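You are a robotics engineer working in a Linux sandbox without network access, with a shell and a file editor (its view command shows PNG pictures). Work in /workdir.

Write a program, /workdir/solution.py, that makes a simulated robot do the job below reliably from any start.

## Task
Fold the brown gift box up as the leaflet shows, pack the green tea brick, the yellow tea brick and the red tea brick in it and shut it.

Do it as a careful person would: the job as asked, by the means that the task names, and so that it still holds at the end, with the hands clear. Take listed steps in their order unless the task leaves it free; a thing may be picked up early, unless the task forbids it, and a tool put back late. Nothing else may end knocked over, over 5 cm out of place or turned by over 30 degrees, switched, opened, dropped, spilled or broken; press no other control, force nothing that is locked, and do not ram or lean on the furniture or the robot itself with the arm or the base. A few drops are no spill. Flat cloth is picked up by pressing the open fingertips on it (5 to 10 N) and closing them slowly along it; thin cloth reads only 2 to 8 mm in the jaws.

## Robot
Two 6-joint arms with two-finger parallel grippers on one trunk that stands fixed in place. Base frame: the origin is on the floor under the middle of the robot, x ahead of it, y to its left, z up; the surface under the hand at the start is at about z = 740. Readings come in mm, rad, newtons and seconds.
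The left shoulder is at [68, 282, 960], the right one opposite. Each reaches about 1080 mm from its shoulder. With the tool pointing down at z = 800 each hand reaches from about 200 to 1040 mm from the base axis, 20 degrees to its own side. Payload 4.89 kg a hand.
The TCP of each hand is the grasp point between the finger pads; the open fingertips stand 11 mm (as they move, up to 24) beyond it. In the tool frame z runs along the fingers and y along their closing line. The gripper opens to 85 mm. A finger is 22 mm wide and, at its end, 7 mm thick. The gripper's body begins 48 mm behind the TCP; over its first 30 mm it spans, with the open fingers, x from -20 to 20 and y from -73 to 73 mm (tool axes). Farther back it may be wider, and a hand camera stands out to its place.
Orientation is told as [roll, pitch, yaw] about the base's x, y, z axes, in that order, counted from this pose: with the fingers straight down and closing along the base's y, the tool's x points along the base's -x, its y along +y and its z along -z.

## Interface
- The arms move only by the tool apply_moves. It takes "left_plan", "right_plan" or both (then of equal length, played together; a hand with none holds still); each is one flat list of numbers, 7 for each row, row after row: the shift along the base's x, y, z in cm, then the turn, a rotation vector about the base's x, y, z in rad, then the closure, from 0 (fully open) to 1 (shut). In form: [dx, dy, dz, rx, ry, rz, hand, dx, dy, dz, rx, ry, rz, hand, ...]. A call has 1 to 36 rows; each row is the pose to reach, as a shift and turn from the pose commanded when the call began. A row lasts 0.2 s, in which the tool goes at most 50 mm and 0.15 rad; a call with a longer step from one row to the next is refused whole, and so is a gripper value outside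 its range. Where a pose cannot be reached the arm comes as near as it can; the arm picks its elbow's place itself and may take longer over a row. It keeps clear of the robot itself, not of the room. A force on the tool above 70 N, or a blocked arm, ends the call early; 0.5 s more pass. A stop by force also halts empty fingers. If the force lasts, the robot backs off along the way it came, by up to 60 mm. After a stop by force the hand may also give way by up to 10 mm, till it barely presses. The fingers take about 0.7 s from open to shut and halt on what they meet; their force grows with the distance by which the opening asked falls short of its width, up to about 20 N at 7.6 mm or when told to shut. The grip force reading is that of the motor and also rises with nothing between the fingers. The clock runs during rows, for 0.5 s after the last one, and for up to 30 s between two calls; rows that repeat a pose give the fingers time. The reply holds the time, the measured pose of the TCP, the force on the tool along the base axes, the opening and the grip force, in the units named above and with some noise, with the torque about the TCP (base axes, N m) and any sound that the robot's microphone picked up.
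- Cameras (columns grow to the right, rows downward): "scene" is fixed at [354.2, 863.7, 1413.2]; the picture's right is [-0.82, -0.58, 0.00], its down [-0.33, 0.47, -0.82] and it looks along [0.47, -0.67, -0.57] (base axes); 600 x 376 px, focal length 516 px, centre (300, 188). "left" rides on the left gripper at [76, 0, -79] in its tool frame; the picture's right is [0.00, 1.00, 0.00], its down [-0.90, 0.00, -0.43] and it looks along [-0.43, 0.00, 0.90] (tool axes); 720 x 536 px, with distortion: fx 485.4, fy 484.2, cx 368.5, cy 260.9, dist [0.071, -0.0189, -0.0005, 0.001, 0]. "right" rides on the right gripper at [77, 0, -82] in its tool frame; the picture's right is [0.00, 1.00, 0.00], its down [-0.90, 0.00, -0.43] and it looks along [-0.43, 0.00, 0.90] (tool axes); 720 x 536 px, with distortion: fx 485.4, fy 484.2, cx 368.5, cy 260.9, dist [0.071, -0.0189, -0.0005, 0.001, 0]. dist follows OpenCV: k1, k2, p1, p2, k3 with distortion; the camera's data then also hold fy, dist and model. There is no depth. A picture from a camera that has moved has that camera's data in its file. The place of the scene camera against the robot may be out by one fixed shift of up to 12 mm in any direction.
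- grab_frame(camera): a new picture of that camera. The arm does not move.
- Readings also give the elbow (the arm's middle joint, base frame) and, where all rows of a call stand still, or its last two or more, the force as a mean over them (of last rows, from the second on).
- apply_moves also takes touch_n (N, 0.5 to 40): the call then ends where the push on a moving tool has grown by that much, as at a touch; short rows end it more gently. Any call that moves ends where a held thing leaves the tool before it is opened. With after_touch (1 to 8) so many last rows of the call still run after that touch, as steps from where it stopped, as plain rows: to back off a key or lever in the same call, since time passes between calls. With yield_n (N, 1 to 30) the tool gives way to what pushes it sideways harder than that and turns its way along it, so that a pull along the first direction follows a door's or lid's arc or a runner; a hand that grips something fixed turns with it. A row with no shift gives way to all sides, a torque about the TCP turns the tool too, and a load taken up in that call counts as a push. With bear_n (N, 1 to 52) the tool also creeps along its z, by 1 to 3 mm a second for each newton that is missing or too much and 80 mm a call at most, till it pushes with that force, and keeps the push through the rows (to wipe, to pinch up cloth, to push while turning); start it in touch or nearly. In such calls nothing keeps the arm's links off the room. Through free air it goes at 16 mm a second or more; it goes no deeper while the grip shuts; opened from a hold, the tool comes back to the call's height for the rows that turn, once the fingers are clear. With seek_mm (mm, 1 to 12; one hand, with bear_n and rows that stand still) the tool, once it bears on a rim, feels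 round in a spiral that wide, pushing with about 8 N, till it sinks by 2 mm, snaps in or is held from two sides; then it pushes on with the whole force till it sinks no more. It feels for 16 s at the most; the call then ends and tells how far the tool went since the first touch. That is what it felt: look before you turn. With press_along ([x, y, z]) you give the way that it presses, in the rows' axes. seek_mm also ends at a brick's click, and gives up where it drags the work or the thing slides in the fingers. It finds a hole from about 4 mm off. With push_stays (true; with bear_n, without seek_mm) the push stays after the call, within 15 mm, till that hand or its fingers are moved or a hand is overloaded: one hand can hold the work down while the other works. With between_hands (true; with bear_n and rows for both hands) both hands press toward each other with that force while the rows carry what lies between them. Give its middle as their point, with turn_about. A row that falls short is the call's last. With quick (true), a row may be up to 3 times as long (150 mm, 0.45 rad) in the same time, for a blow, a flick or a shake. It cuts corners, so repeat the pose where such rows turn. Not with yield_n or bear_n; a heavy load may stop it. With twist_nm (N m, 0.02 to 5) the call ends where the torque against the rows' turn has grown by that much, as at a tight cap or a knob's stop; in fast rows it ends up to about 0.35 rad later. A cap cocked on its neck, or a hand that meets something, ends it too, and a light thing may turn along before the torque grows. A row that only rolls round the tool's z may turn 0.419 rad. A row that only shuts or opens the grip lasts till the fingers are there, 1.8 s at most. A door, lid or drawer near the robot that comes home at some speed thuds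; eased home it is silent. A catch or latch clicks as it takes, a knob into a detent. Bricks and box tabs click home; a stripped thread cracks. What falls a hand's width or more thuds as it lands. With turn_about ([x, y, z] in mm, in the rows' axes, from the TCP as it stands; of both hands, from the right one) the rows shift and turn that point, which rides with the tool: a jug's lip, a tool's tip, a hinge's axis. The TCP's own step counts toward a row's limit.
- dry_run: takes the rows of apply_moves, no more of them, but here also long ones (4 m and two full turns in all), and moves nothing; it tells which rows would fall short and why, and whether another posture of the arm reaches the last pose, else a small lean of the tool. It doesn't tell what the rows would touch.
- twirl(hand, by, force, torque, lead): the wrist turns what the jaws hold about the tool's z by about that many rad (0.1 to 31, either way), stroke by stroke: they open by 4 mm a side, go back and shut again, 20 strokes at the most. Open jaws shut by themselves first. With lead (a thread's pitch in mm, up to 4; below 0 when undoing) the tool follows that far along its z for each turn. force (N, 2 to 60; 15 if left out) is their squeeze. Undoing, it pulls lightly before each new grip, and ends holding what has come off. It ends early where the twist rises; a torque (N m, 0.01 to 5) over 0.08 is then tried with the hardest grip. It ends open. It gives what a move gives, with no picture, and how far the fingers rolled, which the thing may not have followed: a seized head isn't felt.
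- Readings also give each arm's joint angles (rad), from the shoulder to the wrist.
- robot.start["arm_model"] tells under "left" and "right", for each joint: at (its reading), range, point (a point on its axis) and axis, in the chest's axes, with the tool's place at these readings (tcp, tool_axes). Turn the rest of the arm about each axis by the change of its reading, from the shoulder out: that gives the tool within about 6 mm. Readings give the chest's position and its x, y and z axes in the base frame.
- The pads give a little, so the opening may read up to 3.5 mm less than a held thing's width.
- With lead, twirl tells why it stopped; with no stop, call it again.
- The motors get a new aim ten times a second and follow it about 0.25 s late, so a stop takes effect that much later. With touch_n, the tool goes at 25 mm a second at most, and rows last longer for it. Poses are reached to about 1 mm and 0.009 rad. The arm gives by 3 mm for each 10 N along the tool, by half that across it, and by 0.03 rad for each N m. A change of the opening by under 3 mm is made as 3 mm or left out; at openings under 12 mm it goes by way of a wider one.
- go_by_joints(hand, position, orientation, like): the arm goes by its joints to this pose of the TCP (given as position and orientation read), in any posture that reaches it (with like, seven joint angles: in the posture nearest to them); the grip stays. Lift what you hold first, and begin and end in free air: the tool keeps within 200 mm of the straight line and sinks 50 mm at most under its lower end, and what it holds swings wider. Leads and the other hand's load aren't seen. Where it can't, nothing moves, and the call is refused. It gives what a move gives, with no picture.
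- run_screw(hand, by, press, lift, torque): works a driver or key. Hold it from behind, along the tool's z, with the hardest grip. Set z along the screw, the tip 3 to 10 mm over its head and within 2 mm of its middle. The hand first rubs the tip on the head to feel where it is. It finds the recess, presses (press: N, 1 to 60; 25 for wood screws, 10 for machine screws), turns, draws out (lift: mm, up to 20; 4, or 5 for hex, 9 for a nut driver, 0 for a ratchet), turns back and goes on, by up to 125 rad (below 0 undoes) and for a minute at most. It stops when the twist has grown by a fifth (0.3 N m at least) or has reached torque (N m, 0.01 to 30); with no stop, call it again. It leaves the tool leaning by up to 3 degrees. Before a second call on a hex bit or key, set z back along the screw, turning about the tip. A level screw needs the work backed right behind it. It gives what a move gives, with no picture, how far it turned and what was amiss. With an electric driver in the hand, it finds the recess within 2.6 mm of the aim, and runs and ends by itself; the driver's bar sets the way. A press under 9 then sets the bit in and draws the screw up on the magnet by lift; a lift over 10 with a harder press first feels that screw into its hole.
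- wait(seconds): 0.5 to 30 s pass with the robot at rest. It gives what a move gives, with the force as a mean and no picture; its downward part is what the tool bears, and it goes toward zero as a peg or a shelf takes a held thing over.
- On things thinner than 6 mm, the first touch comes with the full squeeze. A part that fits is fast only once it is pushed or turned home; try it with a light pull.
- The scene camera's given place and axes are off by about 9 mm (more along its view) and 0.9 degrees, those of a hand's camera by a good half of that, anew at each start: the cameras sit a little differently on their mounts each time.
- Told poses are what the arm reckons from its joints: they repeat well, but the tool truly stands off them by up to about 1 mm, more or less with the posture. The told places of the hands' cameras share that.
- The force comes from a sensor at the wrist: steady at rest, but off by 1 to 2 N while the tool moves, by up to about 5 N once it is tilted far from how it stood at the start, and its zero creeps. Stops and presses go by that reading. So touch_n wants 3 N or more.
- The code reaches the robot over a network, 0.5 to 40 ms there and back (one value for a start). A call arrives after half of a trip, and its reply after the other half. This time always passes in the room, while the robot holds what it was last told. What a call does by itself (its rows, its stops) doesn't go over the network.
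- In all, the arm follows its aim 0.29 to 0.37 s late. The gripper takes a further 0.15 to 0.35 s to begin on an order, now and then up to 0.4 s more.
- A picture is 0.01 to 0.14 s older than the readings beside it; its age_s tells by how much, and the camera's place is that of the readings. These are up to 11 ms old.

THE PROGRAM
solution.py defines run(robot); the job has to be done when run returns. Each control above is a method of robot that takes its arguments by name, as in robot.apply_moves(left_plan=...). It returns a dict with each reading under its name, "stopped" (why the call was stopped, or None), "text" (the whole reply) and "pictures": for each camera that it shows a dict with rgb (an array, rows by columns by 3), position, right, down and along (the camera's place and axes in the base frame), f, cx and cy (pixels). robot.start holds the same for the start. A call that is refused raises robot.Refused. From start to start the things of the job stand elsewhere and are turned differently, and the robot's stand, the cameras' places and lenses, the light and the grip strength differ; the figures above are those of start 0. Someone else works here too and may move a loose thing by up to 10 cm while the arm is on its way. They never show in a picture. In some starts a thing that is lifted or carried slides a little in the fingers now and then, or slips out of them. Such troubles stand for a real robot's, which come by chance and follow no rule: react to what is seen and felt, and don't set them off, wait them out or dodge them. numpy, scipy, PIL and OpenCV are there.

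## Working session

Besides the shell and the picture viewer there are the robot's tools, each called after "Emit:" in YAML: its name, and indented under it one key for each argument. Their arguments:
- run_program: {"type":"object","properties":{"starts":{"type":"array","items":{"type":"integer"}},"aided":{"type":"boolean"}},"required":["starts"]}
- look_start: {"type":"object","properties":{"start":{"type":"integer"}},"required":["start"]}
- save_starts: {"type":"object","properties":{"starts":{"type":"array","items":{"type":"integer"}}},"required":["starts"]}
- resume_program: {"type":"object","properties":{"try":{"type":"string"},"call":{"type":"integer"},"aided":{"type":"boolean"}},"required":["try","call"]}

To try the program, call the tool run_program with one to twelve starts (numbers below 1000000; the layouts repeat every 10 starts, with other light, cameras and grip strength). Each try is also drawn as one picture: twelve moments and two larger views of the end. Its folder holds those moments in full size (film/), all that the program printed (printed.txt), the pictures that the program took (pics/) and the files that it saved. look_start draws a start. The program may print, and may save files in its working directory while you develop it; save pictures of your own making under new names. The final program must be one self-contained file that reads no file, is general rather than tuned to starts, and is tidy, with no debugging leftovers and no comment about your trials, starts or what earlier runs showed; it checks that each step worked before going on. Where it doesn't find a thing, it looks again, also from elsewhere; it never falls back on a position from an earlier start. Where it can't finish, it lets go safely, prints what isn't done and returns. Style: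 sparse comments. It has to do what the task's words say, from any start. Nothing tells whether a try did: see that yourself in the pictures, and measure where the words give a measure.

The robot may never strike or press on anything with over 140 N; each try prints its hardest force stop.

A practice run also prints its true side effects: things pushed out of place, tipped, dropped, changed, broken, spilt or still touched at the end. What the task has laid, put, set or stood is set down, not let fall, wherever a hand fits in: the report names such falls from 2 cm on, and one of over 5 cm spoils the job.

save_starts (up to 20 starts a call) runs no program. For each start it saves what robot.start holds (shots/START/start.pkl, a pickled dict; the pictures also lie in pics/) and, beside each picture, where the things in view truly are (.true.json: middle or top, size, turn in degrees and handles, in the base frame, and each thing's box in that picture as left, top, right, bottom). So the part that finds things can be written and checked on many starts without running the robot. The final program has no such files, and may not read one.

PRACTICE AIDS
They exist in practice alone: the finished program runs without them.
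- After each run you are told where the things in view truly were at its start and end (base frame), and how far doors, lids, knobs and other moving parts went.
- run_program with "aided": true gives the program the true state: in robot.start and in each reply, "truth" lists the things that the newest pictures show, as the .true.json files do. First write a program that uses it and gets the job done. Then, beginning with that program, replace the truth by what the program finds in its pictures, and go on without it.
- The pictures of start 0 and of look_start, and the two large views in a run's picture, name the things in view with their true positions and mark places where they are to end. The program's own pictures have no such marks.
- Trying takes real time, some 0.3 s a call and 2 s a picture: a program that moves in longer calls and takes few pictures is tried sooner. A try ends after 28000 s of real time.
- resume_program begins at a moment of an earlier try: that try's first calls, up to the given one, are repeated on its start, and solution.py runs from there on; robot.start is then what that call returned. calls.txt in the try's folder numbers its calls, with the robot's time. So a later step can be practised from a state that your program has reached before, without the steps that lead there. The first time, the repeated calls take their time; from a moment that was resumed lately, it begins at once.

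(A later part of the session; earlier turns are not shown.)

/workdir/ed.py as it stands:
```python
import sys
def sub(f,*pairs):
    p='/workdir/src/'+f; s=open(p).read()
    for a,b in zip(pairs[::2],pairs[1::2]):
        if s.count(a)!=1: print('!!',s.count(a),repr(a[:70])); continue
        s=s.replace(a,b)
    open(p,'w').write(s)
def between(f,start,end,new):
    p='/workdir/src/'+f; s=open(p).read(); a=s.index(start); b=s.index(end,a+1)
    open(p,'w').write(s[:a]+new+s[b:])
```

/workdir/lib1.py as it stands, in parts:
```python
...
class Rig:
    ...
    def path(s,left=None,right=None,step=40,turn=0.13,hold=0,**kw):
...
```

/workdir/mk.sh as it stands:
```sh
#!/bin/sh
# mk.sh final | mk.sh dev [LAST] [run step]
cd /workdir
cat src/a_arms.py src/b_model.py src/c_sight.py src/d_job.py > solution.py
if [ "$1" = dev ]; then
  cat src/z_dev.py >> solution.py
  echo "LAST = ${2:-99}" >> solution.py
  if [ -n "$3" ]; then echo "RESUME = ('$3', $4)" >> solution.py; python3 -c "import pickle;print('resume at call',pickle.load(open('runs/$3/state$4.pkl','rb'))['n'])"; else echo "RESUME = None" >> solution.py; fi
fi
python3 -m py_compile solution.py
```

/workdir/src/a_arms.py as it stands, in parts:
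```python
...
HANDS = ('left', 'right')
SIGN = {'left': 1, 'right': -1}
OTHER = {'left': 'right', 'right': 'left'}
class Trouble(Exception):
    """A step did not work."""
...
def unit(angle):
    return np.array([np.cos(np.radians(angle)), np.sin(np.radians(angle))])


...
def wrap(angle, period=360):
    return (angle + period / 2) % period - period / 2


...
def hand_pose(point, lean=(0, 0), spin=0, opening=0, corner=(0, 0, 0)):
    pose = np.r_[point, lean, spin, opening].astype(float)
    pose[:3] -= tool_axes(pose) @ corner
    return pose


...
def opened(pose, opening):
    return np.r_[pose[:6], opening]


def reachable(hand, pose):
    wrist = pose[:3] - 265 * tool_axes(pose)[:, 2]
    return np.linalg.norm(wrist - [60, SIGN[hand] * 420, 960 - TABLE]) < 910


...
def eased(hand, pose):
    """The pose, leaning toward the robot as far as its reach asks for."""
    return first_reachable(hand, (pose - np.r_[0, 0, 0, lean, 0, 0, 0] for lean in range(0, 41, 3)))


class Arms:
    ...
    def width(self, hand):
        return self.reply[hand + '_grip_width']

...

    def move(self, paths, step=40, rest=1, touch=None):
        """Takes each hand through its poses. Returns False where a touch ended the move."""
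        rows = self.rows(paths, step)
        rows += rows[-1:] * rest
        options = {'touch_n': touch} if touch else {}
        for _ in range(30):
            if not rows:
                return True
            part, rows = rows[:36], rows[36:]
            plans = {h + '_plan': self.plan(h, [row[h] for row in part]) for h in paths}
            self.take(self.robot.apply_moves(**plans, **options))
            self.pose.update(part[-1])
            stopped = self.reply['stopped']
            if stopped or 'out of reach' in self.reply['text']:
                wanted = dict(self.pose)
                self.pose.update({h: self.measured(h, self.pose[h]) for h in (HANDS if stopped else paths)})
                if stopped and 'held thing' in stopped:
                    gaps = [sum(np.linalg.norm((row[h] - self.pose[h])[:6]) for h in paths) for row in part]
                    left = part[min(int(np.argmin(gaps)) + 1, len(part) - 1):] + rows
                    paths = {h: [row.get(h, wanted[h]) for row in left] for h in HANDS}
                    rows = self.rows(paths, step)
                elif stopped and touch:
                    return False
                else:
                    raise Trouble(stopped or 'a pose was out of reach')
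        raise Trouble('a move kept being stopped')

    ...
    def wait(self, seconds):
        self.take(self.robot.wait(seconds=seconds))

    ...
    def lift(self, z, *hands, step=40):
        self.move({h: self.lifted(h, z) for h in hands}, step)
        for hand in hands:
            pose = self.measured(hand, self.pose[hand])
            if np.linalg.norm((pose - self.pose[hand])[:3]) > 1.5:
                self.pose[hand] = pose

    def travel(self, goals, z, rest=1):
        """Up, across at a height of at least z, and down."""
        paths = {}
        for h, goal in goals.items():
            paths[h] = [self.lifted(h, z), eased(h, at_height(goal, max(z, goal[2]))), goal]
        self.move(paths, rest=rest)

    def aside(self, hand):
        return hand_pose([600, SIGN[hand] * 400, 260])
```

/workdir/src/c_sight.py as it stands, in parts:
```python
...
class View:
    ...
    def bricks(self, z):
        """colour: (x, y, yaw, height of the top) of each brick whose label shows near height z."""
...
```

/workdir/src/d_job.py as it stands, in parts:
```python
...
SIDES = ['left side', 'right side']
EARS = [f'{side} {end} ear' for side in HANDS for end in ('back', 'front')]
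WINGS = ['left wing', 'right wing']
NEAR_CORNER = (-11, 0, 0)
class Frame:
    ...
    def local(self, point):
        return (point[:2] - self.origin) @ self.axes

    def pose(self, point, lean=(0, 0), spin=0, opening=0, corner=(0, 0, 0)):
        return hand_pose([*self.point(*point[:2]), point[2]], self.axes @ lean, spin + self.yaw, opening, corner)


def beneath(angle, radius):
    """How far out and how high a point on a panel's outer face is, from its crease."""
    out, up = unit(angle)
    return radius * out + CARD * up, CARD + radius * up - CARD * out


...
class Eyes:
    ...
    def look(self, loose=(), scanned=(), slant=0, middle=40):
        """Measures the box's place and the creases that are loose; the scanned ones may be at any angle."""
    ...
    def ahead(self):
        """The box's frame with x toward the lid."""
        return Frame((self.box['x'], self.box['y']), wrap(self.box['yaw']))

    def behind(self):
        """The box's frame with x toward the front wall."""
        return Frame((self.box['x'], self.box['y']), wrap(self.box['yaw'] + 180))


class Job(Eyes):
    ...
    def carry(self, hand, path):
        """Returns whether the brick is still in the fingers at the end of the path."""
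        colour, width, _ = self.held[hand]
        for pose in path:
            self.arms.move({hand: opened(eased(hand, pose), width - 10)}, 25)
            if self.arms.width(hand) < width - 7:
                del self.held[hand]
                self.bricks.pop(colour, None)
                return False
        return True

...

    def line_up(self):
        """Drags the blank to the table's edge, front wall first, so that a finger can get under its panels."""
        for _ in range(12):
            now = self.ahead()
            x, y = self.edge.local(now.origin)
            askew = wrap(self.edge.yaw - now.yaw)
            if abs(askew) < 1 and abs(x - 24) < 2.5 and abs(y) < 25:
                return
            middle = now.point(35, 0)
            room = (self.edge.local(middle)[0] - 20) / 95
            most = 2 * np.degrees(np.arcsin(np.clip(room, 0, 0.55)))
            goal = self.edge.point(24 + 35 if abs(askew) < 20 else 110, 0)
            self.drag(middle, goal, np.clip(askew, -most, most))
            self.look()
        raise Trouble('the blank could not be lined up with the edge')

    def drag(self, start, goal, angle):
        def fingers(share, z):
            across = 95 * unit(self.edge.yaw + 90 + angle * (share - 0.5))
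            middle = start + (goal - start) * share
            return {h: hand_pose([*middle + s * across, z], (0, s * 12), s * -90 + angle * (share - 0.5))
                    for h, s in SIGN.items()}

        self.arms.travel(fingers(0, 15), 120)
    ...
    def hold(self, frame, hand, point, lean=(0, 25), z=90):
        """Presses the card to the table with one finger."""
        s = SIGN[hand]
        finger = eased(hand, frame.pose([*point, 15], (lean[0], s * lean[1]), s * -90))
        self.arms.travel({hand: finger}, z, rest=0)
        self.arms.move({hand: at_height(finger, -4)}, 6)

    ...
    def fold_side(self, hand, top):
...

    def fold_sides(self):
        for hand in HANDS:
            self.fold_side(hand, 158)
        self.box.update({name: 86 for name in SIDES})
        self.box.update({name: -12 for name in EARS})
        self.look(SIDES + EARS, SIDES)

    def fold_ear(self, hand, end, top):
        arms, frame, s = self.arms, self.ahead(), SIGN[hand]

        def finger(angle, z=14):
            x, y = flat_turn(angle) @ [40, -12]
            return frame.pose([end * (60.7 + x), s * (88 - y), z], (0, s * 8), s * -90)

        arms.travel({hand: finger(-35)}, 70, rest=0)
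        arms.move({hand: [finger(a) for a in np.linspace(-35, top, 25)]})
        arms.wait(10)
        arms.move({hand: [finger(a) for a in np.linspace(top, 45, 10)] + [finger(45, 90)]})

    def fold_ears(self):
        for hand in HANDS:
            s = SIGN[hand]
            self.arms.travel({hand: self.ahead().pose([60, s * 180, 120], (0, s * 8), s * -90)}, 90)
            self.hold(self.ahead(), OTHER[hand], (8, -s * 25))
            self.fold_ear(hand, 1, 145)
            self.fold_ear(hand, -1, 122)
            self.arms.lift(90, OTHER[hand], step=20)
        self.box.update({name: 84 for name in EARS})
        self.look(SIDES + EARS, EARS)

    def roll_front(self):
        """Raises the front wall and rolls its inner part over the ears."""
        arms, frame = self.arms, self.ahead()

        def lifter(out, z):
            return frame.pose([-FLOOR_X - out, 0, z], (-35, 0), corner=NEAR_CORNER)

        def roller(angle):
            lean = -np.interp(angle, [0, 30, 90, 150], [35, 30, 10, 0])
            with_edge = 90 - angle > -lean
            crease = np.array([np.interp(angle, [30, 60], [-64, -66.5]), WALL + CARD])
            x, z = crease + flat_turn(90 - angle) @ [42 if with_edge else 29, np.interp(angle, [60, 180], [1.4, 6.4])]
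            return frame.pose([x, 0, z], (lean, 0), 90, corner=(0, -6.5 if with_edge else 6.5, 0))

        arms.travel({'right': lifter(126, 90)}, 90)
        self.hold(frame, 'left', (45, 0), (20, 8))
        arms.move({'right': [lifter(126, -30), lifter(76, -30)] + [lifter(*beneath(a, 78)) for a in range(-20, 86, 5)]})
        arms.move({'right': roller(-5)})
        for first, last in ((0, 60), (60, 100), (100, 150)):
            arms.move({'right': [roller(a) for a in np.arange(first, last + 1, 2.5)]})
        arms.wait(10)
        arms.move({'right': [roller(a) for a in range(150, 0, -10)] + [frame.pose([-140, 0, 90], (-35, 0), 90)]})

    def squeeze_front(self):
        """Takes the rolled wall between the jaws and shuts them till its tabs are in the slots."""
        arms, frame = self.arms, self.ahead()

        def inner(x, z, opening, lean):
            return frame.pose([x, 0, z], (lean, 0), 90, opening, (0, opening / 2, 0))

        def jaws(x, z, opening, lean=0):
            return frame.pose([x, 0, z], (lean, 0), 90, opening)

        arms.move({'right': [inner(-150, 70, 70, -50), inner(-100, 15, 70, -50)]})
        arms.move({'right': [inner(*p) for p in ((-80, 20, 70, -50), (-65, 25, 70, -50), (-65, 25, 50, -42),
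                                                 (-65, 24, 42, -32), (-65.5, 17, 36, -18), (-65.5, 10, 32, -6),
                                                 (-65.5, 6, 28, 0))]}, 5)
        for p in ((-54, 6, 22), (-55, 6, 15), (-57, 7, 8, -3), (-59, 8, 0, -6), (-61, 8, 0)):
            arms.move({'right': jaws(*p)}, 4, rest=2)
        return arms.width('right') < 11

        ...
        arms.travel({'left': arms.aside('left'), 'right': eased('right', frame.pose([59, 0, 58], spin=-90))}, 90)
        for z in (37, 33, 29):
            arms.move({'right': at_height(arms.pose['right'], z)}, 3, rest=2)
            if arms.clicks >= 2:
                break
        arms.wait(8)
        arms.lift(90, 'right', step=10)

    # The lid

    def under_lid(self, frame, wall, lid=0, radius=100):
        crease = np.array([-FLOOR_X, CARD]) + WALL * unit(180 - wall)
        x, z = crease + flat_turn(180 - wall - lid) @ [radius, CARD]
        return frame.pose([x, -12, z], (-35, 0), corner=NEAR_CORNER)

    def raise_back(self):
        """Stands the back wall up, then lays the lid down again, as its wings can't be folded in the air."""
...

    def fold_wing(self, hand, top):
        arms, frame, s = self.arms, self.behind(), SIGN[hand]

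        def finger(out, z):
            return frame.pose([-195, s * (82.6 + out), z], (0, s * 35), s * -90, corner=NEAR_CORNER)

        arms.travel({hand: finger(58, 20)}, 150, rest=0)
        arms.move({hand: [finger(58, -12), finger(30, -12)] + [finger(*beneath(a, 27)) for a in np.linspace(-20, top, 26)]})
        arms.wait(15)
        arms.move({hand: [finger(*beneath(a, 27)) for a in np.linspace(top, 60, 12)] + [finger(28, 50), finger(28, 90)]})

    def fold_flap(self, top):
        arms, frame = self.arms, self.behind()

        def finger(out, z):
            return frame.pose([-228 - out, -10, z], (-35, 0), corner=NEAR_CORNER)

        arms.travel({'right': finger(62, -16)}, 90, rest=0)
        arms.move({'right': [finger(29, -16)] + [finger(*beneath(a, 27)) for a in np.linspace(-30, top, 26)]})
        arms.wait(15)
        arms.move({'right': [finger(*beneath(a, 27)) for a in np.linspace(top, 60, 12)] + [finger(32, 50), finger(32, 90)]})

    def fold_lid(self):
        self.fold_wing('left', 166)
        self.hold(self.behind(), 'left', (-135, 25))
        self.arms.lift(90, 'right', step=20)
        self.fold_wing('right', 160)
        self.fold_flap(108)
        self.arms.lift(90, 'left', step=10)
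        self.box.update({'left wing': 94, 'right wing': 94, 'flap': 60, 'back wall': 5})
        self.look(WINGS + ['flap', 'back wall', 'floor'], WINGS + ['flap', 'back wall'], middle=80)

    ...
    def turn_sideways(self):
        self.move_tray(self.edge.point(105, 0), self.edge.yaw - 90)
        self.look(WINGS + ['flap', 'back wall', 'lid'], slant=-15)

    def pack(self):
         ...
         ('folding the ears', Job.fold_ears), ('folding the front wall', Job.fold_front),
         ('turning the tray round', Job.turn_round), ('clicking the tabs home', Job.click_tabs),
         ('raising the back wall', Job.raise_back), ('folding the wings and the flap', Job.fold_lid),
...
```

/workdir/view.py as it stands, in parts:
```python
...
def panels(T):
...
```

```bash
cd /workdir; D=$(ls -d runs/* | tail -1); tail -32 $D/full.txt | sed 's/LBE=[0-9]* //; s/RBE=[0-9]* //' | cut -c1-200
```

```text
[121] l:[47  0  4] F[-1.3  0.6 17.2] r:[-38   0  29] F[4.1 0.  7.4] box[ 0 -1] -0  FW=88 IW=86 LFE=89 LS=87 RFE=89 RS=87 WT=65
[122] l:[47  0  4] F[-2.   0.3 17.2] r:[-39   0  27] F[2.8 0.3 5.3] box[ 0 -1] -0  FW=88 IW=86 LFE=89 LS=87 RFE=89 RS=87 WT=68
[123] l:[47 -1  4] F[-1.8  0.2 17.1] r:[-140   -1   90] F[ 0.6  0.1 -0.4] box[ 0 -1] -0  FW=53 IW=50 LFE=85 LS=87 RFE=85 RS=87 WT=39
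[124] l:[47 -1  4] F[-2.   0.1 17.2] r:[-78  -1  42] F[0.3 0.1 0.8] w70.1 box[ 0 -1] -0  FW=52 IW=50 LFE=85 LS=87 RFE=85 RS=87 WT=39
  [125] STOP stopped in row 23 (right hand): the held thing left the tool; the commanded pose is now the measured one
[125] r:[-51   0   7] F[-0.6  0.4  0.9] w28.5 box[ 1 -1] -0  FW=89 IW=89 LFE=90 LS=87 RFE=90 RS=87 WT=64
[126] l:[48  0  4] F[-2.9  0.5 18.7] r:[-51   0   7] F[0.1 0.3 2.4] w28.5 box[ 1 -1] -0  FW=88 IW=89 LFE=90 LS=87 RFE=90 RS=87 WT=64
[127] l:[48  0  4] F[ 0.8 -0.7 19.3] r:[-54   0   6] F[-0.3  1.1  2.1] w23.0 box[ 1 -1] -0  FW=88 IW=98 LFE=90 LS=88 RFE=90 RS=88 WT=63
[128] l:[48  0  4] F[ 0.9 -0.4 19.4] r:[-56   0   5] F[-3.8 -1.1  1.4] w16.6 box[ 1 -1] -0  FW=90 IW=106 LFE=90 LS=88 RFE=90 RS=88 WT=64
[129] l:[48  0  4] F[ 1.2 -0.5 19.5] r:[-59   0   6] F[-4.5  1.6 -0.6] w10.2 box[ 1 -1] -0  FW=90 IW=114 LFE=90 LS=88 RFE=90 RS=88 WT=64
[130] l:[48  0  4] F[ 0.4 -0.4 20.1] r:[-58   0   6] F[ 2.5  1.3 -2.7] w12.2 box[ 1 -1] -0  FW=90 IW=114 LFE=90 LS=88 RFE=90 RS=88 WT=63
[131] l:[48  0  4] F[ 0.3 -0.4 19.9] r:[-60   0   7] F[ 2.   0.7 -2.5] w9.3 box[ 1 -1] -0  FW=90 IW=116 LFE=90 LS=88 RFE=90 RS=88 WT=64
[132] l:[45  0 69] F[-0.5 -0.   0.2] box[ 0 -1] -0  FW=90 IW=116 LFE=90 LS=88 RFE=90 RS=88 WT=64
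[133] l:[45 90 79] F[ 0.1 -0.1 -0.1] box[0 0] -0  FW=90 IW=116 LFE=90 LS=88 RFE=90 RS=88 WT=64
[134] r:[14  0  8] F[-0.8  0.7  0.5] w9.3 box[75 -1] -0  FW=90 IW=116 LFE=90 LS=88 RFE=90 RS=88 WT=64
[135] l:[-54  48  60] F[-0.   0.5 -0.3] box[ 0 -1] -0  FW=90 IW=116 LFE=90 LS=88 RFE=90 RS=88 WT=64
[136] l:[-53  48  52] F[ 0.9 -0.5  8.3] box[0 0] 1  FW=90 IW=116 LFE=90 LS=88 RFE=90 RS=88 WT=64
[137] l:[-52  49  47] F[3.6 0.7 5.9] r:[-62   0   7] F[-3.5  0.2 -2.4] w9.6 box[-1  1] 1  FW=90 IW=116 LFE=90 LS=88 RFE=90 RS=88 WT=64
[138] l:[-52  49  46] F[ 2.8  0.9 14.8] r:[-62   0   7] F[-3.2  0.3 -2.9] w9.6 box[-1  0] 1  FW=90 IW=116 LFE=90 LS=88 RFE=90 RS=88 WT=64
[139] l:[-53  48  46] F[ 2.5  0.4 13.2] r:[-60   1   8] F[-0.4  0.7  0.5] w13.4 box[-1  1] 1  FW=90 IW=107 LFE=90 LS=88 RFE=90 RS=88 WT=72
[140] l:[-52  48  46] F[ 3.7  0.2 12.3] r:[-62   0   8] F[-3.9  0.2  1. ] w9.6 box[-1  1] 2  FW=90 IW=108 LFE=90 LS=88 RFE=90 RS=88 WT=72
[141] l:[-53  48  45] F[ 2.6  0.3 12. ] r:[-61   0   8] F[-0.4  0.5  0.2] w25.6 box[-1  1] 2  FW=90 IW=104 LFE=90 LS=88 RFE=90 RS=88 WT=75
  [142] TEXT ['heard: click, click']
[142] l:[-52  48  45] F[ 0.8  0.6 19.4] box[-1  1] 2  FW=90 IW=98 LFE=90 LS=89 RFE=90 RS=89 WT=81
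[143] l:[-52  48  45] F[ 0.8  0.1 19.4] box[-1  1] 2  FW=90 IW=98 LFE=90 LS=89 RFE=90 RS=89 WT=81
[144] l:[-47  50  61] F[-0.9  7.2 55.8] r:[-68  -9  43] F[  1.5  -7.1 -55.9] w25.6 box[-1  1] 2  FW=89 IW=98 LFE=90 LS=89 RFE=90 RS=89 WT=81
[145] l:[-51  49  81] F[ 1.1  4.6 25.5] r:[-64  -4  58] F[ -1.4  -4.2 -25.8] w25.6 box[-1  1] 2  FW=89 IW=98 LFE=90 LS=89 RFE=90 RS=89 WT=81
[146] l:[  6 112 271] F[-0.   0.5 -0.4] r:[  21 -109  309] F[-0.   1.3  0.4] box[-1  1] 2  FW=89 IW=98 LFE=90 LS=89 RFE=90 RS=89 WT=81
  [148] fit q1.00 [680.7   1.4   0.7] err[-0.3  0.4 -0.3] FW=88 WT=86
  [148] fit q1.00 [680.7   1.4   0.7] err[-0.3  0.4 -0.3] FW=88 WT=85
  [148] fit q1.00 [680.7   1.4   0.7] err[-0.3  0.4 -0.3] FW=88 WT=85 | FW=89 IW=98 LFE=90 LS=89 RFE=90 RS=89 WT=81
END 148 124s FW=89 IW=98 LFE=90 LS=89 RFE=90 RS=89 WT=81
```

```bash
cd /workdir; for D in runs/0*; do if [ -f $D/full.txt ] && grep -q click $D/full.txt; then echo "## $D"; grep -B4 -A3 "heard: click" $D/full.txt | sed 's/LBE=[0-9]* //; s/RBE=[0-9]* //' | cut -c1-170; fi; done | head -60; grep -l click runs/*/printed.txt
```

```text
## runs/033_start6
  [172] fit q0.88 [ 837.3   13.3 -179.3] err[-0.7  0.3  0.7] BW=0
  [172] fit q0.88 [ 837.3   13.3 -179.3] err[-0.7  0.3  0.7] BW=0 | FW=90? IW=100 LFE=90 LS=90 RFE=90 RS=90 WT=79
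== 7 click_tabs from call 172
[173] l:[-232  390  261] F[ 0.   0.4 -0.9] r:[59  1 58] F[ 1.1 -0.2 -0.4] box[1 0] -1  FW=90 IW=100 LFE=90 LS=90 RFE=90 RS=90 WT=79
  [174] TEXT ['heard: click, click']
[174] r:[60  1 49] F[-1.  -1.1  8.6] box[1 0] -1  FW=89 IW=98 LFE=90 LS=90 RFE=90 RS=90 WT=81
[175] r:[59  0 90] F[ 0.8 -0.2 -0.9] box[1 0] -1  FW=89 IW=98 LFE=90 LS=90 RFE=90 RS=90 WT=81
== 8 raise_back from call 175
## runs/034_start1
  [159] fit q0.99 [ 788.6   16.7 -179.5] err[-0.4  0.7  0.5] BW=-0
  [159] fit q0.99 [ 788.6   16.7 -179.5] err[-0.4  0.7  0.5] BW=-0 | FW=90? IW=108 LFE=90 LS=88 RFE=90 RS=88 WT=71
== 7 click_tabs from call 159
[160] l:[-185  385  259] F[-0.4 -0.4 -0.3] r:[59  1 58] F[0.9 0.3 0.1] box[ 0 -1] -0  FW=90 IW=108 LFE=90 LS=88 RFE=90 RS=88 WT=71
  [161] TEXT ['heard: click, click']
[161] r:[60  1 48] F[-1.4 -1.6 20. ] box[ 0 -1] -0  FW=89 IW=98 LFE=90 LS=89 RFE=90 RS=89 WT=81
[162] r:[60  1 48] F[-0.5 -0.6 19.5] box[ 1 -1] -0  FW=89 IW=98 LFE=90 LS=89 RFE=90 RS=89 WT=81
[163] r:[59  0 90] F[ 0.9  0.5 -0.1] box[ 0 -1] -0  FW=89 IW=98 LFE=90 LS=89 RFE=90 RS=89 WT=81
## runs/035_start0
[138] l:[-52  49  46] F[ 2.8  0.9 14.8] r:[-62   0   7] F[-3.2  0.3 -2.9] w9.6 box[-1  0] 1  FW=90 IW=116 LFE=90 LS=88 RFE=90 RS=88 WT=64
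[139] l:[-53  48  46] F[ 2.5  0.4 13.2] r:[-60   1   8] F[-0.4  0.7  0.5] w13.4 box[-1  1] 1  FW=90 IW=107 LFE=90 LS=88 RFE=90 RS=88 WT=72
[140] l:[-52  48  46] F[ 3.7  0.2 12.3] r:[-62   0   8] F[-3.9  0.2  1. ] w9.6 box[-1  1] 2  FW=90 IW=108 LFE=90 LS=88 RFE=90 RS=88 WT=72
[141] l:[-53  48  45] F[ 2.6  0.3 12. ] r:[-61   0   8] F[-0.4  0.5  0.2] w25.6 box[-1  1] 2  FW=90 IW=104 LFE=90 LS=88 RFE=90 RS=88 WT=75
  [142] TEXT ['heard: click, click']
[142] l:[-52  48  45] F[ 0.8  0.6 19.4] box[-1  1] 2  FW=90 IW=98 LFE=90 LS=89 RFE=90 RS=89 WT=81
[143] l:[-52  48  45] F[ 0.8  0.1 19.4] box[-1  1] 2  FW=90 IW=98 LFE=90 LS=89 RFE=90 RS=89 WT=81
[144] l:[-47  50  61] F[-0.9  7.2 55.8] r:[-68  -9  43] F[  1.5  -7.1 -55.9] w25.6 box[-1  1] 2  FW=89 IW=98 LFE=90 LS=89 RFE=90 RS=89 WT=81
```

```bash
cd /workdir; for D in runs/033_start6 runs/034_start1; do echo "## $D"; awk '/== 9 fold_lid/{f=1} /== 10/{exit} f{print}' $D/full.txt | sed 's/LBE=[0-9?]* //; s/RBE=[0-9?]* //; s/FW=[0-9?]* //; s/IW=[0-9?]* //; s/[LR]FE=[0-9?]* //g; s/[LR]S=[0-9?]* //g; s/WT=[0-9?]*//' | cut -c1-170; done
```

```text
## runs/033_start6
== 9 fold_lid from call 185
[186] l:[-194  149   14] F[-0.7  2.7  1.6] r:[-132   -9    7] F[-7.  -2.8 24. ] box[2 0] -1 3 BW=3 FL=1 
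[187] l:[-194   69   12] F[-2.8 11.1 13.1] r:[-132   -9    7] F[-5.4 -3.3 22.7] box[2 0] 0 3 BW=3 FL=1 RW=147 
[188] l:[-194   68   11] F[-2.4  8.8 11.4] r:[-131   -9    7] F[-4.8 -3.  22.8] box[2 0] 0 3 BW=4 FL=1 RW=155 
[189] l:[-194  119   84] F[-0.7  2.9  0.9] r:[-131   -9    7] F[-5.2 -3.5 23. ] box[2 0] 0 3 BW=4 FL=1 RW=93 
[190] l:[-134   24   15] F[-0.3  1.9  1.4] r:[-131   -9    7] F[-5.7 -2.6 23.5] box[2 0] 0 3 BW=4 FL=1 RW=93 
[191] l:[-135   25    7] F[-6.1  3.5 22.7] r:[-131   -9    7] F[-4.5 -2.9 22.2] box[2 0] 0 3 BW=4 FL=1 RW=93 
[192] l:[-134   25    7] F[-7.2  3.8 23.9] r:[-132  -10   90] F[ 0.2 -1.3 -1. ] box[2 0] 0 3 BW=4 FL=1 RW=93 
[193] l:[-134   25    7] F[-7.3  3.2 24.5] r:[-195 -150   13] F[ 0.2 -1.9 -0.5] box[2 0] 0 3 BW=4 FL=1 RW=93 
[194] l:[-134   25    6] F[-6.2  3.4 23.7] r:[-194  -68   12] F[ -4. -10.  11.] box[2 0] 0 3 BW=4 LW=146 FL=1 RW=93 
[195] l:[-134   25    6] F[-6.1  3.9 24.1] r:[-194  -68   12] F[-3.1 -8.9 10.6] box[2 0] 0 3 BW=4 LW=148 FL=1 RW=93 
[196] l:[-134   25    7] F[-7.2  3.5 24.7] r:[-195 -119   84] F[-0.3 -1.9 -1.3] box[2 0] -1 3 BW=4 LW=88 FL=1 RW=93 
[197] l:[-134   25    7] F[-7.8  3.4 24.7] r:[-299  -10  -22] F[ 1.7 -0.2  0.4] box[2 0] -1 3 BW=4 LW=88 FL=1 RW=93 
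[198] l:[-133   24    7] F[-5.6  3.2 24.3] r:[-230  -10   24] F[-2.4 -0.8  2.1] box[3 1] 0 3 BW=4 LW=88 FL=99 RW=93 
[199] l:[-133   25    6] F[-5.3  3.1 23.9] box[3 1] 0 3 BW=4 LW=88 FL=99 RW=93 
[200] l:[-133   25    6] F[-5.5  3.  24. ] r:[-269  -10   84] F[ 1.2 -0.8 -1.4] box[3 1] 0 4 BW=4 LW=88 FL=58 RW=93 
[201] l:[-134   25   89] F[-1.   2.3  0.3] box[3 1] 0  BW=6 LW=88 FL=58 RW=93 
[202] l:[-119  113  278] F[-0.2  1.5  0.5] r:[-122 -111  278] F[-0.1 -1.2 -0.5] box[3 1] 0  BW=6 LW=88 FL=58 RW=93 
  [204] fit q0.86 [ 839.    13.6 -179.2] err[-1.  -0.4 -0.2] LW=90 RW=98 FL=60 BW=7 tilt=-0
  [204] fit q0.86 [ 839.    13.6 -179.2] err[-1.  -0.4 -0.2] LW=90 RW=98 FL=60 BW=7 tilt=-0
  [204] fit q0.86 [ 839.    13.6 -179.2] err[-1.  -0.4 -0.2] LW=90 RW=98 FL=60 BW=7 tilt=-0 | BW=6 LW=88 FL=58 RW=93 
## runs/034_start1
== 9 fold_lid from call 173
[174] l:[-195  149   14] F[-1.8 -1.7  0.3] r:[-131   -9    7] F[-6.  -2.1 25.6] box[ 1 -1] 1 3 BW=4 FL=1 
[175] l:[-194   67   10] F[-5.2  5.2 15.8] r:[-131   -9    7] F[-4.3 -1.8 24.4] box[ 1 -1] 1 3 BW=4 FL=1 RW=163 
[176] l:[-194   66    9] F[-4.3  3.9 14.3] r:[-131   -9    7] F[-3.9 -2.2 24.4] box[ 1 -1] 1 3 BW=4 FL=1 RW=172 
[177] l:[-195  119   84] F[-1.6 -2.   0.4] r:[-131   -9    7] F[-4.5 -2.1 24.3] box[ 1 -1] 1 3 BW=4 FL=1 RW=104 
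[178] l:[-135   25   16] F[-1.  -1.   0.6] r:[-131   -9    7] F[-3.3 -2.7 25. ] box[ 1 -1] 1 3 BW=4 FL=1 RW=104 
[179] l:[-136   25    7] F[-9.3 -1.1 25. ] r:[-131   -9    7] F[-1.1 -2.4 23.2] box[ 1 -1] 1 4 BW=4 FL=1 RW=104 
[180] l:[-135   25    7] F[-10.7  -0.7  25.9] r:[-132   -9   89] F[ 0.6 -0.7  0.9] box[ 1 -1] 1 4 BW=4 FL=1 RW=104 
[181] l:[-135   25    7] F[-9.6  0.9 26.9] r:[-195 -149   14] F[ 1.  -1.4  1.6] box[ 1 -1] 1 4 BW=4 FL=1 RW=104 
[182] l:[-135   25    7] F[-8.4  1.3 25.4] r:[-194  -68   11] F[-1.9 -7.6 12.7] box[ 1 -1] 1 3 BW=4 LW=160 FL=1 RW=104 
[183] l:[-135   25    7] F[-6.4 -0.  25.2] r:[-194  -67   10] F[-0.7 -6.  10.3] box[ 1 -1] 1 3 BW=4 LW=168 FL=1 RW=104 
[184] l:[-135   25    7] F[-6.5  0.3 25.9] r:[-195 -119   84] F[ 0.9 -1.3  0.5] box[ 1 -1] 1 4 BW=4 LW=101 FL=1 RW=104 
[185] l:[-135   25    7] F[-6.8 -0.5 26. ] r:[-299   -9  -23] F[ 0.8  0.5 -0.4] box[ 1 -1] 1 4 BW=4 LW=101 FL=1 RW=104 
[186] l:[-135   25    7] F[-5.7 -0.4 25.4] r:[-231   -9   23] F[-3.1 -0.4  2.2] box[ 1 -1] 1 4 BW=4 LW=101 FL=100 RW=104 
[187] l:[-135   25    7] F[-5.6 -0.2 25. ] box[ 2 -1] 1 4 BW=4 LW=101 FL=101 RW=103 
[188] l:[-135   25    7] F[-5.6 -0.3 25.4] r:[-269   -9   84] F[ 1.4 -0.4 -0.3] box[ 2 -1] 1 4 BW=4 LW=101 FL=59 RW=103 
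[189] l:[-134   25   90] F[-0.7 -1.2 -0.4] box[ 2 -1] 1  BW=6 LW=101 FL=59 RW=103 
[190] l:[-108  114  281] F[-0.7 -0.7  0.1] r:[-109 -113  282] F[ 0.7 -0.8  1. ] box[ 2 -1] 1  BW=6 LW=101 FL=59 RW=103 
  [192] fit q1.00 [ 791.    17.  -179.5] err[ 0.   1.  -0.5] LW=102 RW=106 FL=60 BW=7 tilt=0
  [192] fit q1.00 [ 791.1   17.  -179.5] err[ 0.1  1.  -0.5] LW=103 RW=107 FL=60 BW=7 tilt=0
  [192] fit q1.00 [ 791.1   17.  -179.5] err[ 0.1  1.  -0.5] LW=103 RW=107 FL=60 BW=7 tilt=0 | BW=6 LW=101 FL=59 RW=103 
```

```bash
cd /workdir; for s in 0 1 2 3; do echo "## $s"; grep -h "fit q.* \[.*\] \[" runs/034_start$s/log.txt | head -1; awk '/== 1 clear/{f=1} f && /bricks z/{print}' runs/034_start$s/full.txt | cut -c1-200; done
```

```text
## 0
  [24] fit q0.97 [776.1 100.3 -23.1] err[ 0.1  0.3 -0.1]  [  5.2  -5.3 -15.5  -0.   -0.    0.5] [ 0.9  3.6 -9.   0.  -0.4  0.7]
  [26] bricks z18 yellow[ 834.9 -203.7   37.9   17.3] err[ 0.9  0.3 -0.1 -0.7] green[ 711.4 -158.4  -48.1   20.6] err[ 1.4 -0.4 -0.1  2.6] 
  [28] bricks z18 green[ 711.  -158.3  -48.1   18.5] err[ 1.  -0.3 -0.1  0.5] 
  [38] bricks z18 yellow[ 835.3 -203.8   38.1   19.7] err[1.3 0.2 0.1 1.7] 
  [40] bricks z18 yellow[ 835.1 -203.9   38.1   18.7] err[1.1 0.1 0.1 0.7] 
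## 1
  [24] fit q0.96 [765.8 -70.2  28.1] err[-0.2  0.8  0.1]  [-0.7 -2.3  0.1  0.1 -0.2  0.4] [-0.8 -1.4  2.8  0.1 -0.5 -0.1]
  [26] bricks z18 yellow[1064.9 -199.3   61.8   14.6] err[-1.1 -0.3 -1.2 -3.4] green[ 890.6 -290.6   42.5   20.5] err[ 0.6  0.4 -0.5  2.5] 
  [28] bricks z18 green[ 890.1 -290.9   42.5   18.4] err[ 0.1  0.1 -0.5  0.4] 
  [38] bricks z18 yellow[1065.  -196.8   63.2   18.5] err[-1.   2.2  0.2  0.5] 
  [40] bricks z18 yellow[1063.2 -195.4   63.2   17.4] err[-2.8  3.6  0.2 -0.6] 
  [50] bricks z18 red[854.  219.9 -88.2  22. ] err[-1.  -0.1 -0.2  4. ] 
  [52] bricks z18 red[854.2 219.9 -88.2  19.7] err[-0.8 -0.1 -0.2  1.7] 
  [215] bricks z18 green[ 857.6 -368.2   -0.    20.4] err[ 1.6  0.8 -0.   2.4] yellow[ 762.9 -368.4   89.9   19.7] err[ 1.9  1.6 -0.1  1.7] 
  [217] bricks z18 green[ 856.7 -369.3   -0.1   18.6] err[ 0.7 -0.3 -0.1  0.6] 
  [227] bricks z83 green[750.   31.2   0.2  83.1] err[1.  2.2 0.2 0.1] 
  [237] bricks z18 yellow[ 761.8 -368.6   89.7   20.2] err[ 0.8  1.4 -0.3  2.2] 
  [239] bricks z18 yellow[ 761.5 -368.5   89.9   18.2] err[ 0.5  1.5 -0.1  0.2] 
  [249] bricks z83 yellow[750.3 -25.5   0.7  85.5] err[ 1.3 -0.5  0.7 -0.5] 
  [259] bricks z18 red[853.  371.1  90.1  21.4] err[-1.   0.1  0.1  3.4] 
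  [261] bricks z18 red[853.1 371.1 -89.8  19.8] err[-0.9  0.1  0.2  1.8] 
  [269] bricks z83 red[689.9   1.1  -0.1  86.2] err[ 0.9  0.1 -0.1  1.2] 
## 2
  [24] fit q0.95 [828.7   1.9  94.3] err[ 0.7 -0.1  0.3]  [-3.2  0.4 -3.5 -0.   0.5 -0.1] [ 2.  -1.2  8.7  0.1  0.6 -0. ]
  [26] bricks z18 yellow[627.2 -78.1 -53.   21.4] err[ 1.2 -1.1 -0.   3.4] 
  [28] bricks z18 yellow[627.6 -77.9 -53.   20.2] err[ 1.6 -0.9  0.   2.2] 
## 3
  [24] fit q0.91 [765.1 -35.1 -12.6] err[ 0.1 -0.1  0.4]  [ 1.9 -8.5  6.4 -0.3  0.1  0.3] [ 2.1 -1.9 -9.4  0.2  0.2 -0.7]
  [26] bricks z18 green[ 723.6 -254.1  -53.8   21.2] err[-0.4 -0.1  0.2  3.2] 
  [28] bricks z18 green[ 723.8 -253.5  -53.7   20.1] err[-0.2  0.5  0.3  2.1] 
  [38] bricks z18 yellow[1016.5 -206.9   86.4   20.3] err[-1.5  0.1  0.4  2.3] 
  [40] bricks z18 yellow[1017.  -206.7   86.4   19.8] err[-1.   0.3  0.4  1.8] 
```

```bash
cd /workdir; python3 - <<'E'
import sys; sys.path.insert(0,'.')
from ed import *
sub('a_arms.py','''    def move(self, paths, step=40, rest=1, touch=None):
        """Takes each hand through its poses. Returns False where a touch ended the move."""
''','''    def move(self, paths, step=40, rest=1, touch=None, laden=False):
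        """Takes each hand through its poses. Returns False where a touch, or the loss of a load, ended the move."""
''','''                if stopped and 'held thing' in stopped:
''','''                lost = bool(stopped) and 'held thing' in stopped
                if lost and not laden:
''','''                elif stopped and touch:
''','''                elif lost or stopped and touch:
''')
sub('d_job.py','''            self.arms.move({hand: opened(eased(hand, pose), width - 10)}, 25)
            if self.arms.width(hand) < width - 7:
                del self.held[hand]
                self.bricks.pop(colour, None)
                return False
''','''            kept = self.arms.move({hand: opened(eased(hand, pose), width - 10)}, 25, laden=True)
            if not kept or self.arms.width(hand) < width - 7:
                del self.held[hand]
                self.bricks.pop(colour, None)
                self.arms.move({hand: opened(self.arms.pose[hand], width + 8)}, rest=3)
                return False
''','''    def line_up(self):
        """Drags the blank to the table's edge, front wall first, so that a finger can get under its panels."""
''','''    def line_up(self, slack=1):
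        """Drags the blank to the table's edge, front wall first, so that a finger can get under its panels."""
''','''            if abs(askew) < 1 and abs(x - 24) < 2.5 and abs(y) < 25:''','''            if abs(askew) < slack and abs(x - 24) < 2.5 * slack and abs(y) < 25:''',
'''        def fingers(share, z):
            across = 95 * unit(self.edge.yaw + 90 + angle * (share - 0.5))
            middle = start + (goal - start) * share
            return {h: hand_pose([*middle + s * across, z], (0, s * 12), s * -90 + angle * (share - 0.5))
                    for h, s in SIGN.items()}
''','''        span, lean = (95, 12) if max(self.box[name] for name in SIDES) < 10 else (50, 20)

        def fingers(share, z):
            across = span * unit(self.edge.yaw + 90 + angle * (share - 0.5))
            middle = start + (goal - start) * share
            return {h: hand_pose([*middle + s * across, z], (0, s * lean), s * -90 + angle * (share - 0.5))
                    for h, s in SIGN.items()}
''')
between('d_job.py','    def fold_sides(self):','    def fold_ear(','''    def fold_sides(self):
        for attempt in range(3):
            self.line_up(4)
            for hand in HANDS:
                if self.box[hand + ' side'] < 78:
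                    self.fold_side(hand, 158 + 6 * attempt)
                    self.box.update({hand + ' side': 86, hand + ' front ear': -12, hand + ' back ear': -12})
            self.look(SIDES + EARS, SIDES)
            if min(self.box[name] for name in SIDES) >= 78:
                return
        raise Trouble('the sides do not stay up')

''')
between('d_job.py','    def fold_ears(self):','    def roll_front(','''    def fold_ears(self):
        for attempt in range(3):
            for hand, s in SIGN.items():
                ends = [end for end in EAR_FOLDS if self.box[f'{hand} {end} ear'] < EAR_FOLDS[end][2]]
                if ends:
                    self.arms.travel({hand: self.ahead().pose([60, s * 180, 120], (0, s * 8), s * -90)}, 90)
                    self.hold(self.ahead(), OTHER[hand], (8, -s * 25))
                    for end in ends:
                        self.fold_ear(hand, EAR_FOLDS[end][0], EAR_FOLDS[end][1] + 6 * attempt)
                        self.box[f'{hand} {end} ear'] = 84
                    self.arms.lift(90, OTHER[hand], step=20)
            self.look(SIDES + EARS, EARS)
            if all(self.box[f'{hand} {end} ear'] >= EAR_FOLDS[end][2] for hand in HANDS for end in EAR_FOLDS):
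                return
        raise Trouble('the ears do not stay folded in')

''')
sub('d_job.py',"WINGS = [","EAR_FOLDS = {'back': (1, 145, 78), 'front': (-1, 122, 60)}  # the end, how far it is bent, the least it may keep\nWINGS = [")
between('d_job.py','    def squeeze_front(self):','    # The lid','''    def jaws_on_wall(self):
        """The right hand's way from outside the rolled wall till it has the wall between its jaws."""
        return [self.ahead().pose([x, 0, z], (lean, 0), 90, opening, (0, opening / 2, 0)) for x, z, opening, lean in (
            (-150, 70, 70, -50), (-100, 15, 70, -50), (-80, 20, 70, -50), (-65, 25, 70, -50), (-65, 25, 50, -42),
            (-65, 24, 42, -32), (-65.5, 17, 36, -18), (-65.5, 10, 32, -6), (-65.5, 6, 28, 0))]

    def squeeze_front(self):
        """Shuts the jaws on the rolled wall till its tabs stand over their slots."""
        arms, way = self.arms, self.jaws_on_wall()
        arms.move({'right': way[:2]})
        arms.move({'right': way[2:]}, 5)
        for x, z, opening in ((-54, 6, 22), (-55, 6, 15), (-57, 7, 8), (-60, 8, 0)):
            arms.move({'right': self.ahead().pose([x, 0, z], spin=90, opening=opening)}, 4, rest=3)
        return 6 < arms.width('right') < 13

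    def lock_front(self):
        """Slides the tray onto the table by its squeezed wall, and presses the wall's top till both tabs click."""
        arms, start = self.arms, self.ahead()
        frame = Frame(start.point(105 - self.edge.local(start.origin)[0], 0), start.yaw)

        def jaws(opening):
            return frame.pose([-60, 0, 8], spin=90, opening=opening)

        def presser(z, y=64):
            return frame.pose([-60, y, z], (0, 35), -90, corner=(11, 0, 0))

        arms.travel({'left': presser(80, 130)}, 80)
        arms.move({'right': jaws(0)}, 12)
        self.box.update(x=frame.origin[0], y=frame.origin[1])
        arms.move({'left': [presser(65), presser(52)]}, 20)
        for z in (39, 35, 31, 27):
            arms.move({'left': presser(z)}, 3, rest=2)
            arms.move({'right': jaws(13)}, rest=5)
            if arms.clicks >= 2:
                break
            arms.move({'right': jaws(0)}, rest=3)
        arms.move({'left': [presser(60), presser(80, 130)]}, 10)
        return arms.clicks >= 2

    def fold_front(self):
        arms = self.arms
        self.line_up(4.5)
        arms.clicks = 0
        self.roll_front()
        for _ in range(3):
            if self.squeeze_front() and self.lock_front():
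                break
            self.hold(self.ahead(), 'left', (45, 0), (20, 8))
            arms.move({'right': self.jaws_on_wall()[::-1]}, 8)
        else:
            raise Trouble('the tabs do not click home')
        arms.move({'right': opened(arms.pose['right'], 26)}, rest=3)
        arms.lift(90, 'right', step=15)
        self.box.update({name: 89 for name in SIDES + EARS[1::2]})
        self.box.update({'front wall': 90, 'wall top': 82, 'inner wall': 98})
        self.look(['front wall'], ['front wall'])
        if abs(self.box['front wall'] - 90) > 12:
            raise Trouble('the front wall does not stand')

    def slide_tray(self, origin, yaw):
        """Slides the tray round by its front wall."""
        arms, start = self.arms, self.ahead()
        start.yaw = wrap(start.yaw + 90) - 90
        middle, goal = start.point(80, 0), Frame(origin, yaw).point(80, 0)
        frames = [Frame(point - 80 * unit(angle), angle)
                  for point, angle in zip(np.linspace(middle, goal, 25), np.linspace(start.yaw, yaw, 25))]

        def jaws(frame, z, opening):
            return frame.pose([-61, 0, z], (0, -lean), 90, opening)

        for lean in range(0, 36, 5):
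            if all(reachable('left', jaws(frame, 70, 0)) for frame in frames):
                break
        arms.travel({'right': arms.aside('right')}, 220)
        arms.travel({'left': jaws(start, 56, 30)}, 220)
        if arms.move({'left': jaws(start, 14, 30)}, 5, touch=6):
            arms.move({'left': jaws(start, 14, 0)}, rest=3)
            if 6 < arms.width('left') < 13:
                if arms.move({'left': [jaws(frame, 20, 0) for frame in frames]}, 20, laden=True):
                    arms.move({'left': jaws(frames[-1], 14, 0)}, 5)
                reached = arms.pose['left']
                yaw = reached[5] - 90
                self.box.update(zip('xy', reached[:2] + 61 * unit(yaw)), yaw=yaw)
            arms.move({'left': opened(arms.pose['left'], 26)}, rest=3)
        arms.lift(70, 'left', step=20)

    def move_tray(self, origin, yaw, slack, loose, slant=0):
        for _ in range(5):
            if np.linalg.norm(self.ahead().origin - origin) < slack and abs(wrap(self.box['yaw'] - yaw)) < slack / 2:
                return
            self.slide_tray(origin, yaw)
            self.look(loose, slant=slant)
        raise Trouble('the tray could not be moved')

    def turn_round(self):
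        origin = self.edge.point(163, 15 + max(0, self.edge.origin[0] - 675))
        self.move_tray(origin, self.edge.yaw - 180, 5, ['back wall'])

''')
between('d_job.py','    def fold_wing(self','    def fold_flap(','''    def fold_wing(self, hand, top):
        arms, frame, s = self.arms, self.behind(), SIGN[hand]

        def finger(out, z, lean=35):
            return frame.pose([-195, s * (82.6 + out), z], (0, s * lean), s * -90, corner=NEAR_CORNER)

        def bender(angle):
            return finger(*beneath(angle, 27), np.interp(angle, [90, 145], [35, 12]))

        arms.travel({hand: finger(58, 20)}, 150, rest=0)
        arms.move({hand: [finger(58, -12), finger(30, -12)] + [bender(a) for a in np.linspace(-20, top, 26)]})
        arms.wait(15)
        arms.move({hand: [bender(a) for a in np.linspace(top, 60, 12)] + [finger(28, 50), finger(28, 90)]})

''')
sub('d_job.py',"self.fold_wing('left', 166)","self.fold_wing('left', 155)","self.fold_wing('right', 160)","self.fold_wing('right', 155)",
'''        self.move_tray(self.edge.point(105, 0), self.edge.yaw - 90)
        self.look(WINGS + ['flap', 'back wall', 'lid'], slant=-15)
''','''        self.move_tray(self.edge.point(105, 0), self.edge.yaw - 90, 12, WINGS + ['flap', 'back wall', 'lid'], -15)
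''',"('turning the tray round', Job.turn_round), ('clicking the tabs home', Job.click_tabs),","('turning the tray round', Job.turn_round),")
E
sh mk.sh dev 9 034_start0 5
```

```text
resume at call 113
```

Emit:
resume_program:
  try: "034_start0"
  call: 113
  aided: true

```text
start 0: the program ran to its end; ended at 639 s after 69 calls; force stops 0; side effects: none; picture: runs/036_start0/film.png
truly, at the start (base frame, mm): brown gift box middle [776.0, 100.0, 741.0], turned -113.0 degrees; tea brick middle [710.0, -158.0, 749.0], turned -48.0 degrees; brown gift box inside top [778.0, 99.0, 743.0], turned -113.0 degrees; tea brick middle [834.0, -204.0, 749.0], turned 38.0 degrees; tea brick middle [638.0, 356.0, 749.0], turned 41.0 degrees; brown gift box inner wall middle [649.0, 154.0, 741.0], turned to 0.0 degrees (shut 90.0, open 0.0); brown gift box left front ear middle [737.0, 235.0, 741.0], turned to -0.0 degrees (shut 90.0, open 0.0); brown gift box wall top middle [673.0, 144.0, 741.0], turned to -0.0 degrees (shut 90.0, open 0.0); brown gift box front wall middle [696.0, 134.0, 741.0], turned to -0.0 degrees (shut 90.0, open 0.0); brown gift box right side middle [733.0, 0.0, 741.0], turned to 0.0 degrees (shut 90.0, open 0.0); brown gift box right back ear middle [813.0, -34.0, 741.0], turned to 0.0 degrees (shut 90.0, open 0.0); brown gift box right front ear middle [651.0, 35.0, 741.0], turned to -0.0 degrees (shut 90.0, open 0.0); brown gift box left side middle [819.0, 200.0, 741.0], turned to 0.0 degrees (shut 90.0, open 0.0); brown gift box right lid wing middle [895.0, -58.0, 741.0], turned to 0.0 degrees (shut 90.0, open 0.0); brown gift box back wall middle [856.0, 66.0, 741.0], turned to -0.0 degrees (shut 90.0, open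 0.0); brown gift box lid middle [931.0, 34.0, 741.0], turned to -0.0 degrees (shut 90.0, open 0.0)
truly, at the end (base frame, mm): brown gift box middle [741.0, 15.0, 741.0], turned 90.0 degrees; tea brick middle [706.0, -370.0, 749.0], turned -90.0 degrees; brown gift box inside top [740.0, 15.0, 743.0], turned 90.0 degrees; tea brick middle [806.0, -409.0, 749.0], turned 0.0 degrees; tea brick middle [638.0, 356.0, 749.0], turned 41.0 degrees; brown gift box left lid wing middle [573.0, -67.0, 768.0], turned to 90.8 degrees (shut 90.0, open 0.0); brown gift box right lid wing middle [572.0, 97.0, 768.0], turned to 90.4 degrees (shut 90.0, open 0.0); brown gift box left back ear middle [680.0, -46.0, 764.0], turned to 88.3 degrees (shut 90.0, open 0.0); brown gift box right back ear middle [680.0, 77.0, 764.0], turned to 88.3 degrees (shut 90.0, open 0.0); brown gift box left side middle [741.0, -72.0, 764.0], turned to 88.9 degrees (shut 90.0, open 0.0); brown gift box right side middle [741.0, 102.0, 764.0], turned to 88.9 degrees (shut 90.0, open 0.0); brown gift box lid flap middle [507.0, 15.0, 774.0], turned to 60.2 degrees (shut 90.0, open 0.0); brown gift box lid middle [574.0, 15.0, 752.0], turned to 0.0 degrees (shut 90.0, open 0.0); brown gift box back wall middle [655.0, 15.0, 744.0], turned to 5.5 degrees (shut 90.0, open 0.0); brown gift box wall top middle [802.0, 15.0, 787.0], turned to 81.1 degrees (shut 90.0, open 0.0); brown gift box left front ear middle [802.0, -43.0, 765.0], turned to 89.6 degrees (shut 90.0, open 0.0)
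truly, parts that move: brown gift box inner wall turns from 90 (shut) to 0 (open) degrees: 0 at the start, 0 to 110 on the way, 97.9 at the end; brown gift box left front ear turns from 90 (shut) to 0 (open) degrees: -0 at the start, -0 to 104.9 on the way, 89.6 at the end; brown gift box wall top turns from 90 (shut) to 0 (open) degrees: -0 at the start, -0 to 83.9 on the way, 81.1 at the end; brown gift box front wall turns from 90 (shut) to 0 (open) degrees: -0 at the start, -0.1 to 92.9 on the way, 89.4 at the end; brown gift box right side turns from 90 (shut) to 0 (open) degrees: 0 at the start, 0 to 88.9 on the way, 88.9 at the end; brown gift box right back ear turns from 90 (shut) to 0 (open) degrees: 0 at the start, 0 to 89.5 on the way, 88.3 at the end; brown gift box right front ear turns from 90 (shut) to 0 (open) degrees: -0 at the start, -0 to 105.3 on the way, 89.6 at the end; brown gift box left side turns from 90 (shut) to 0 (open) degrees: 0 at the start, 0 to 88.9 on the way, 88.9 at the end
```

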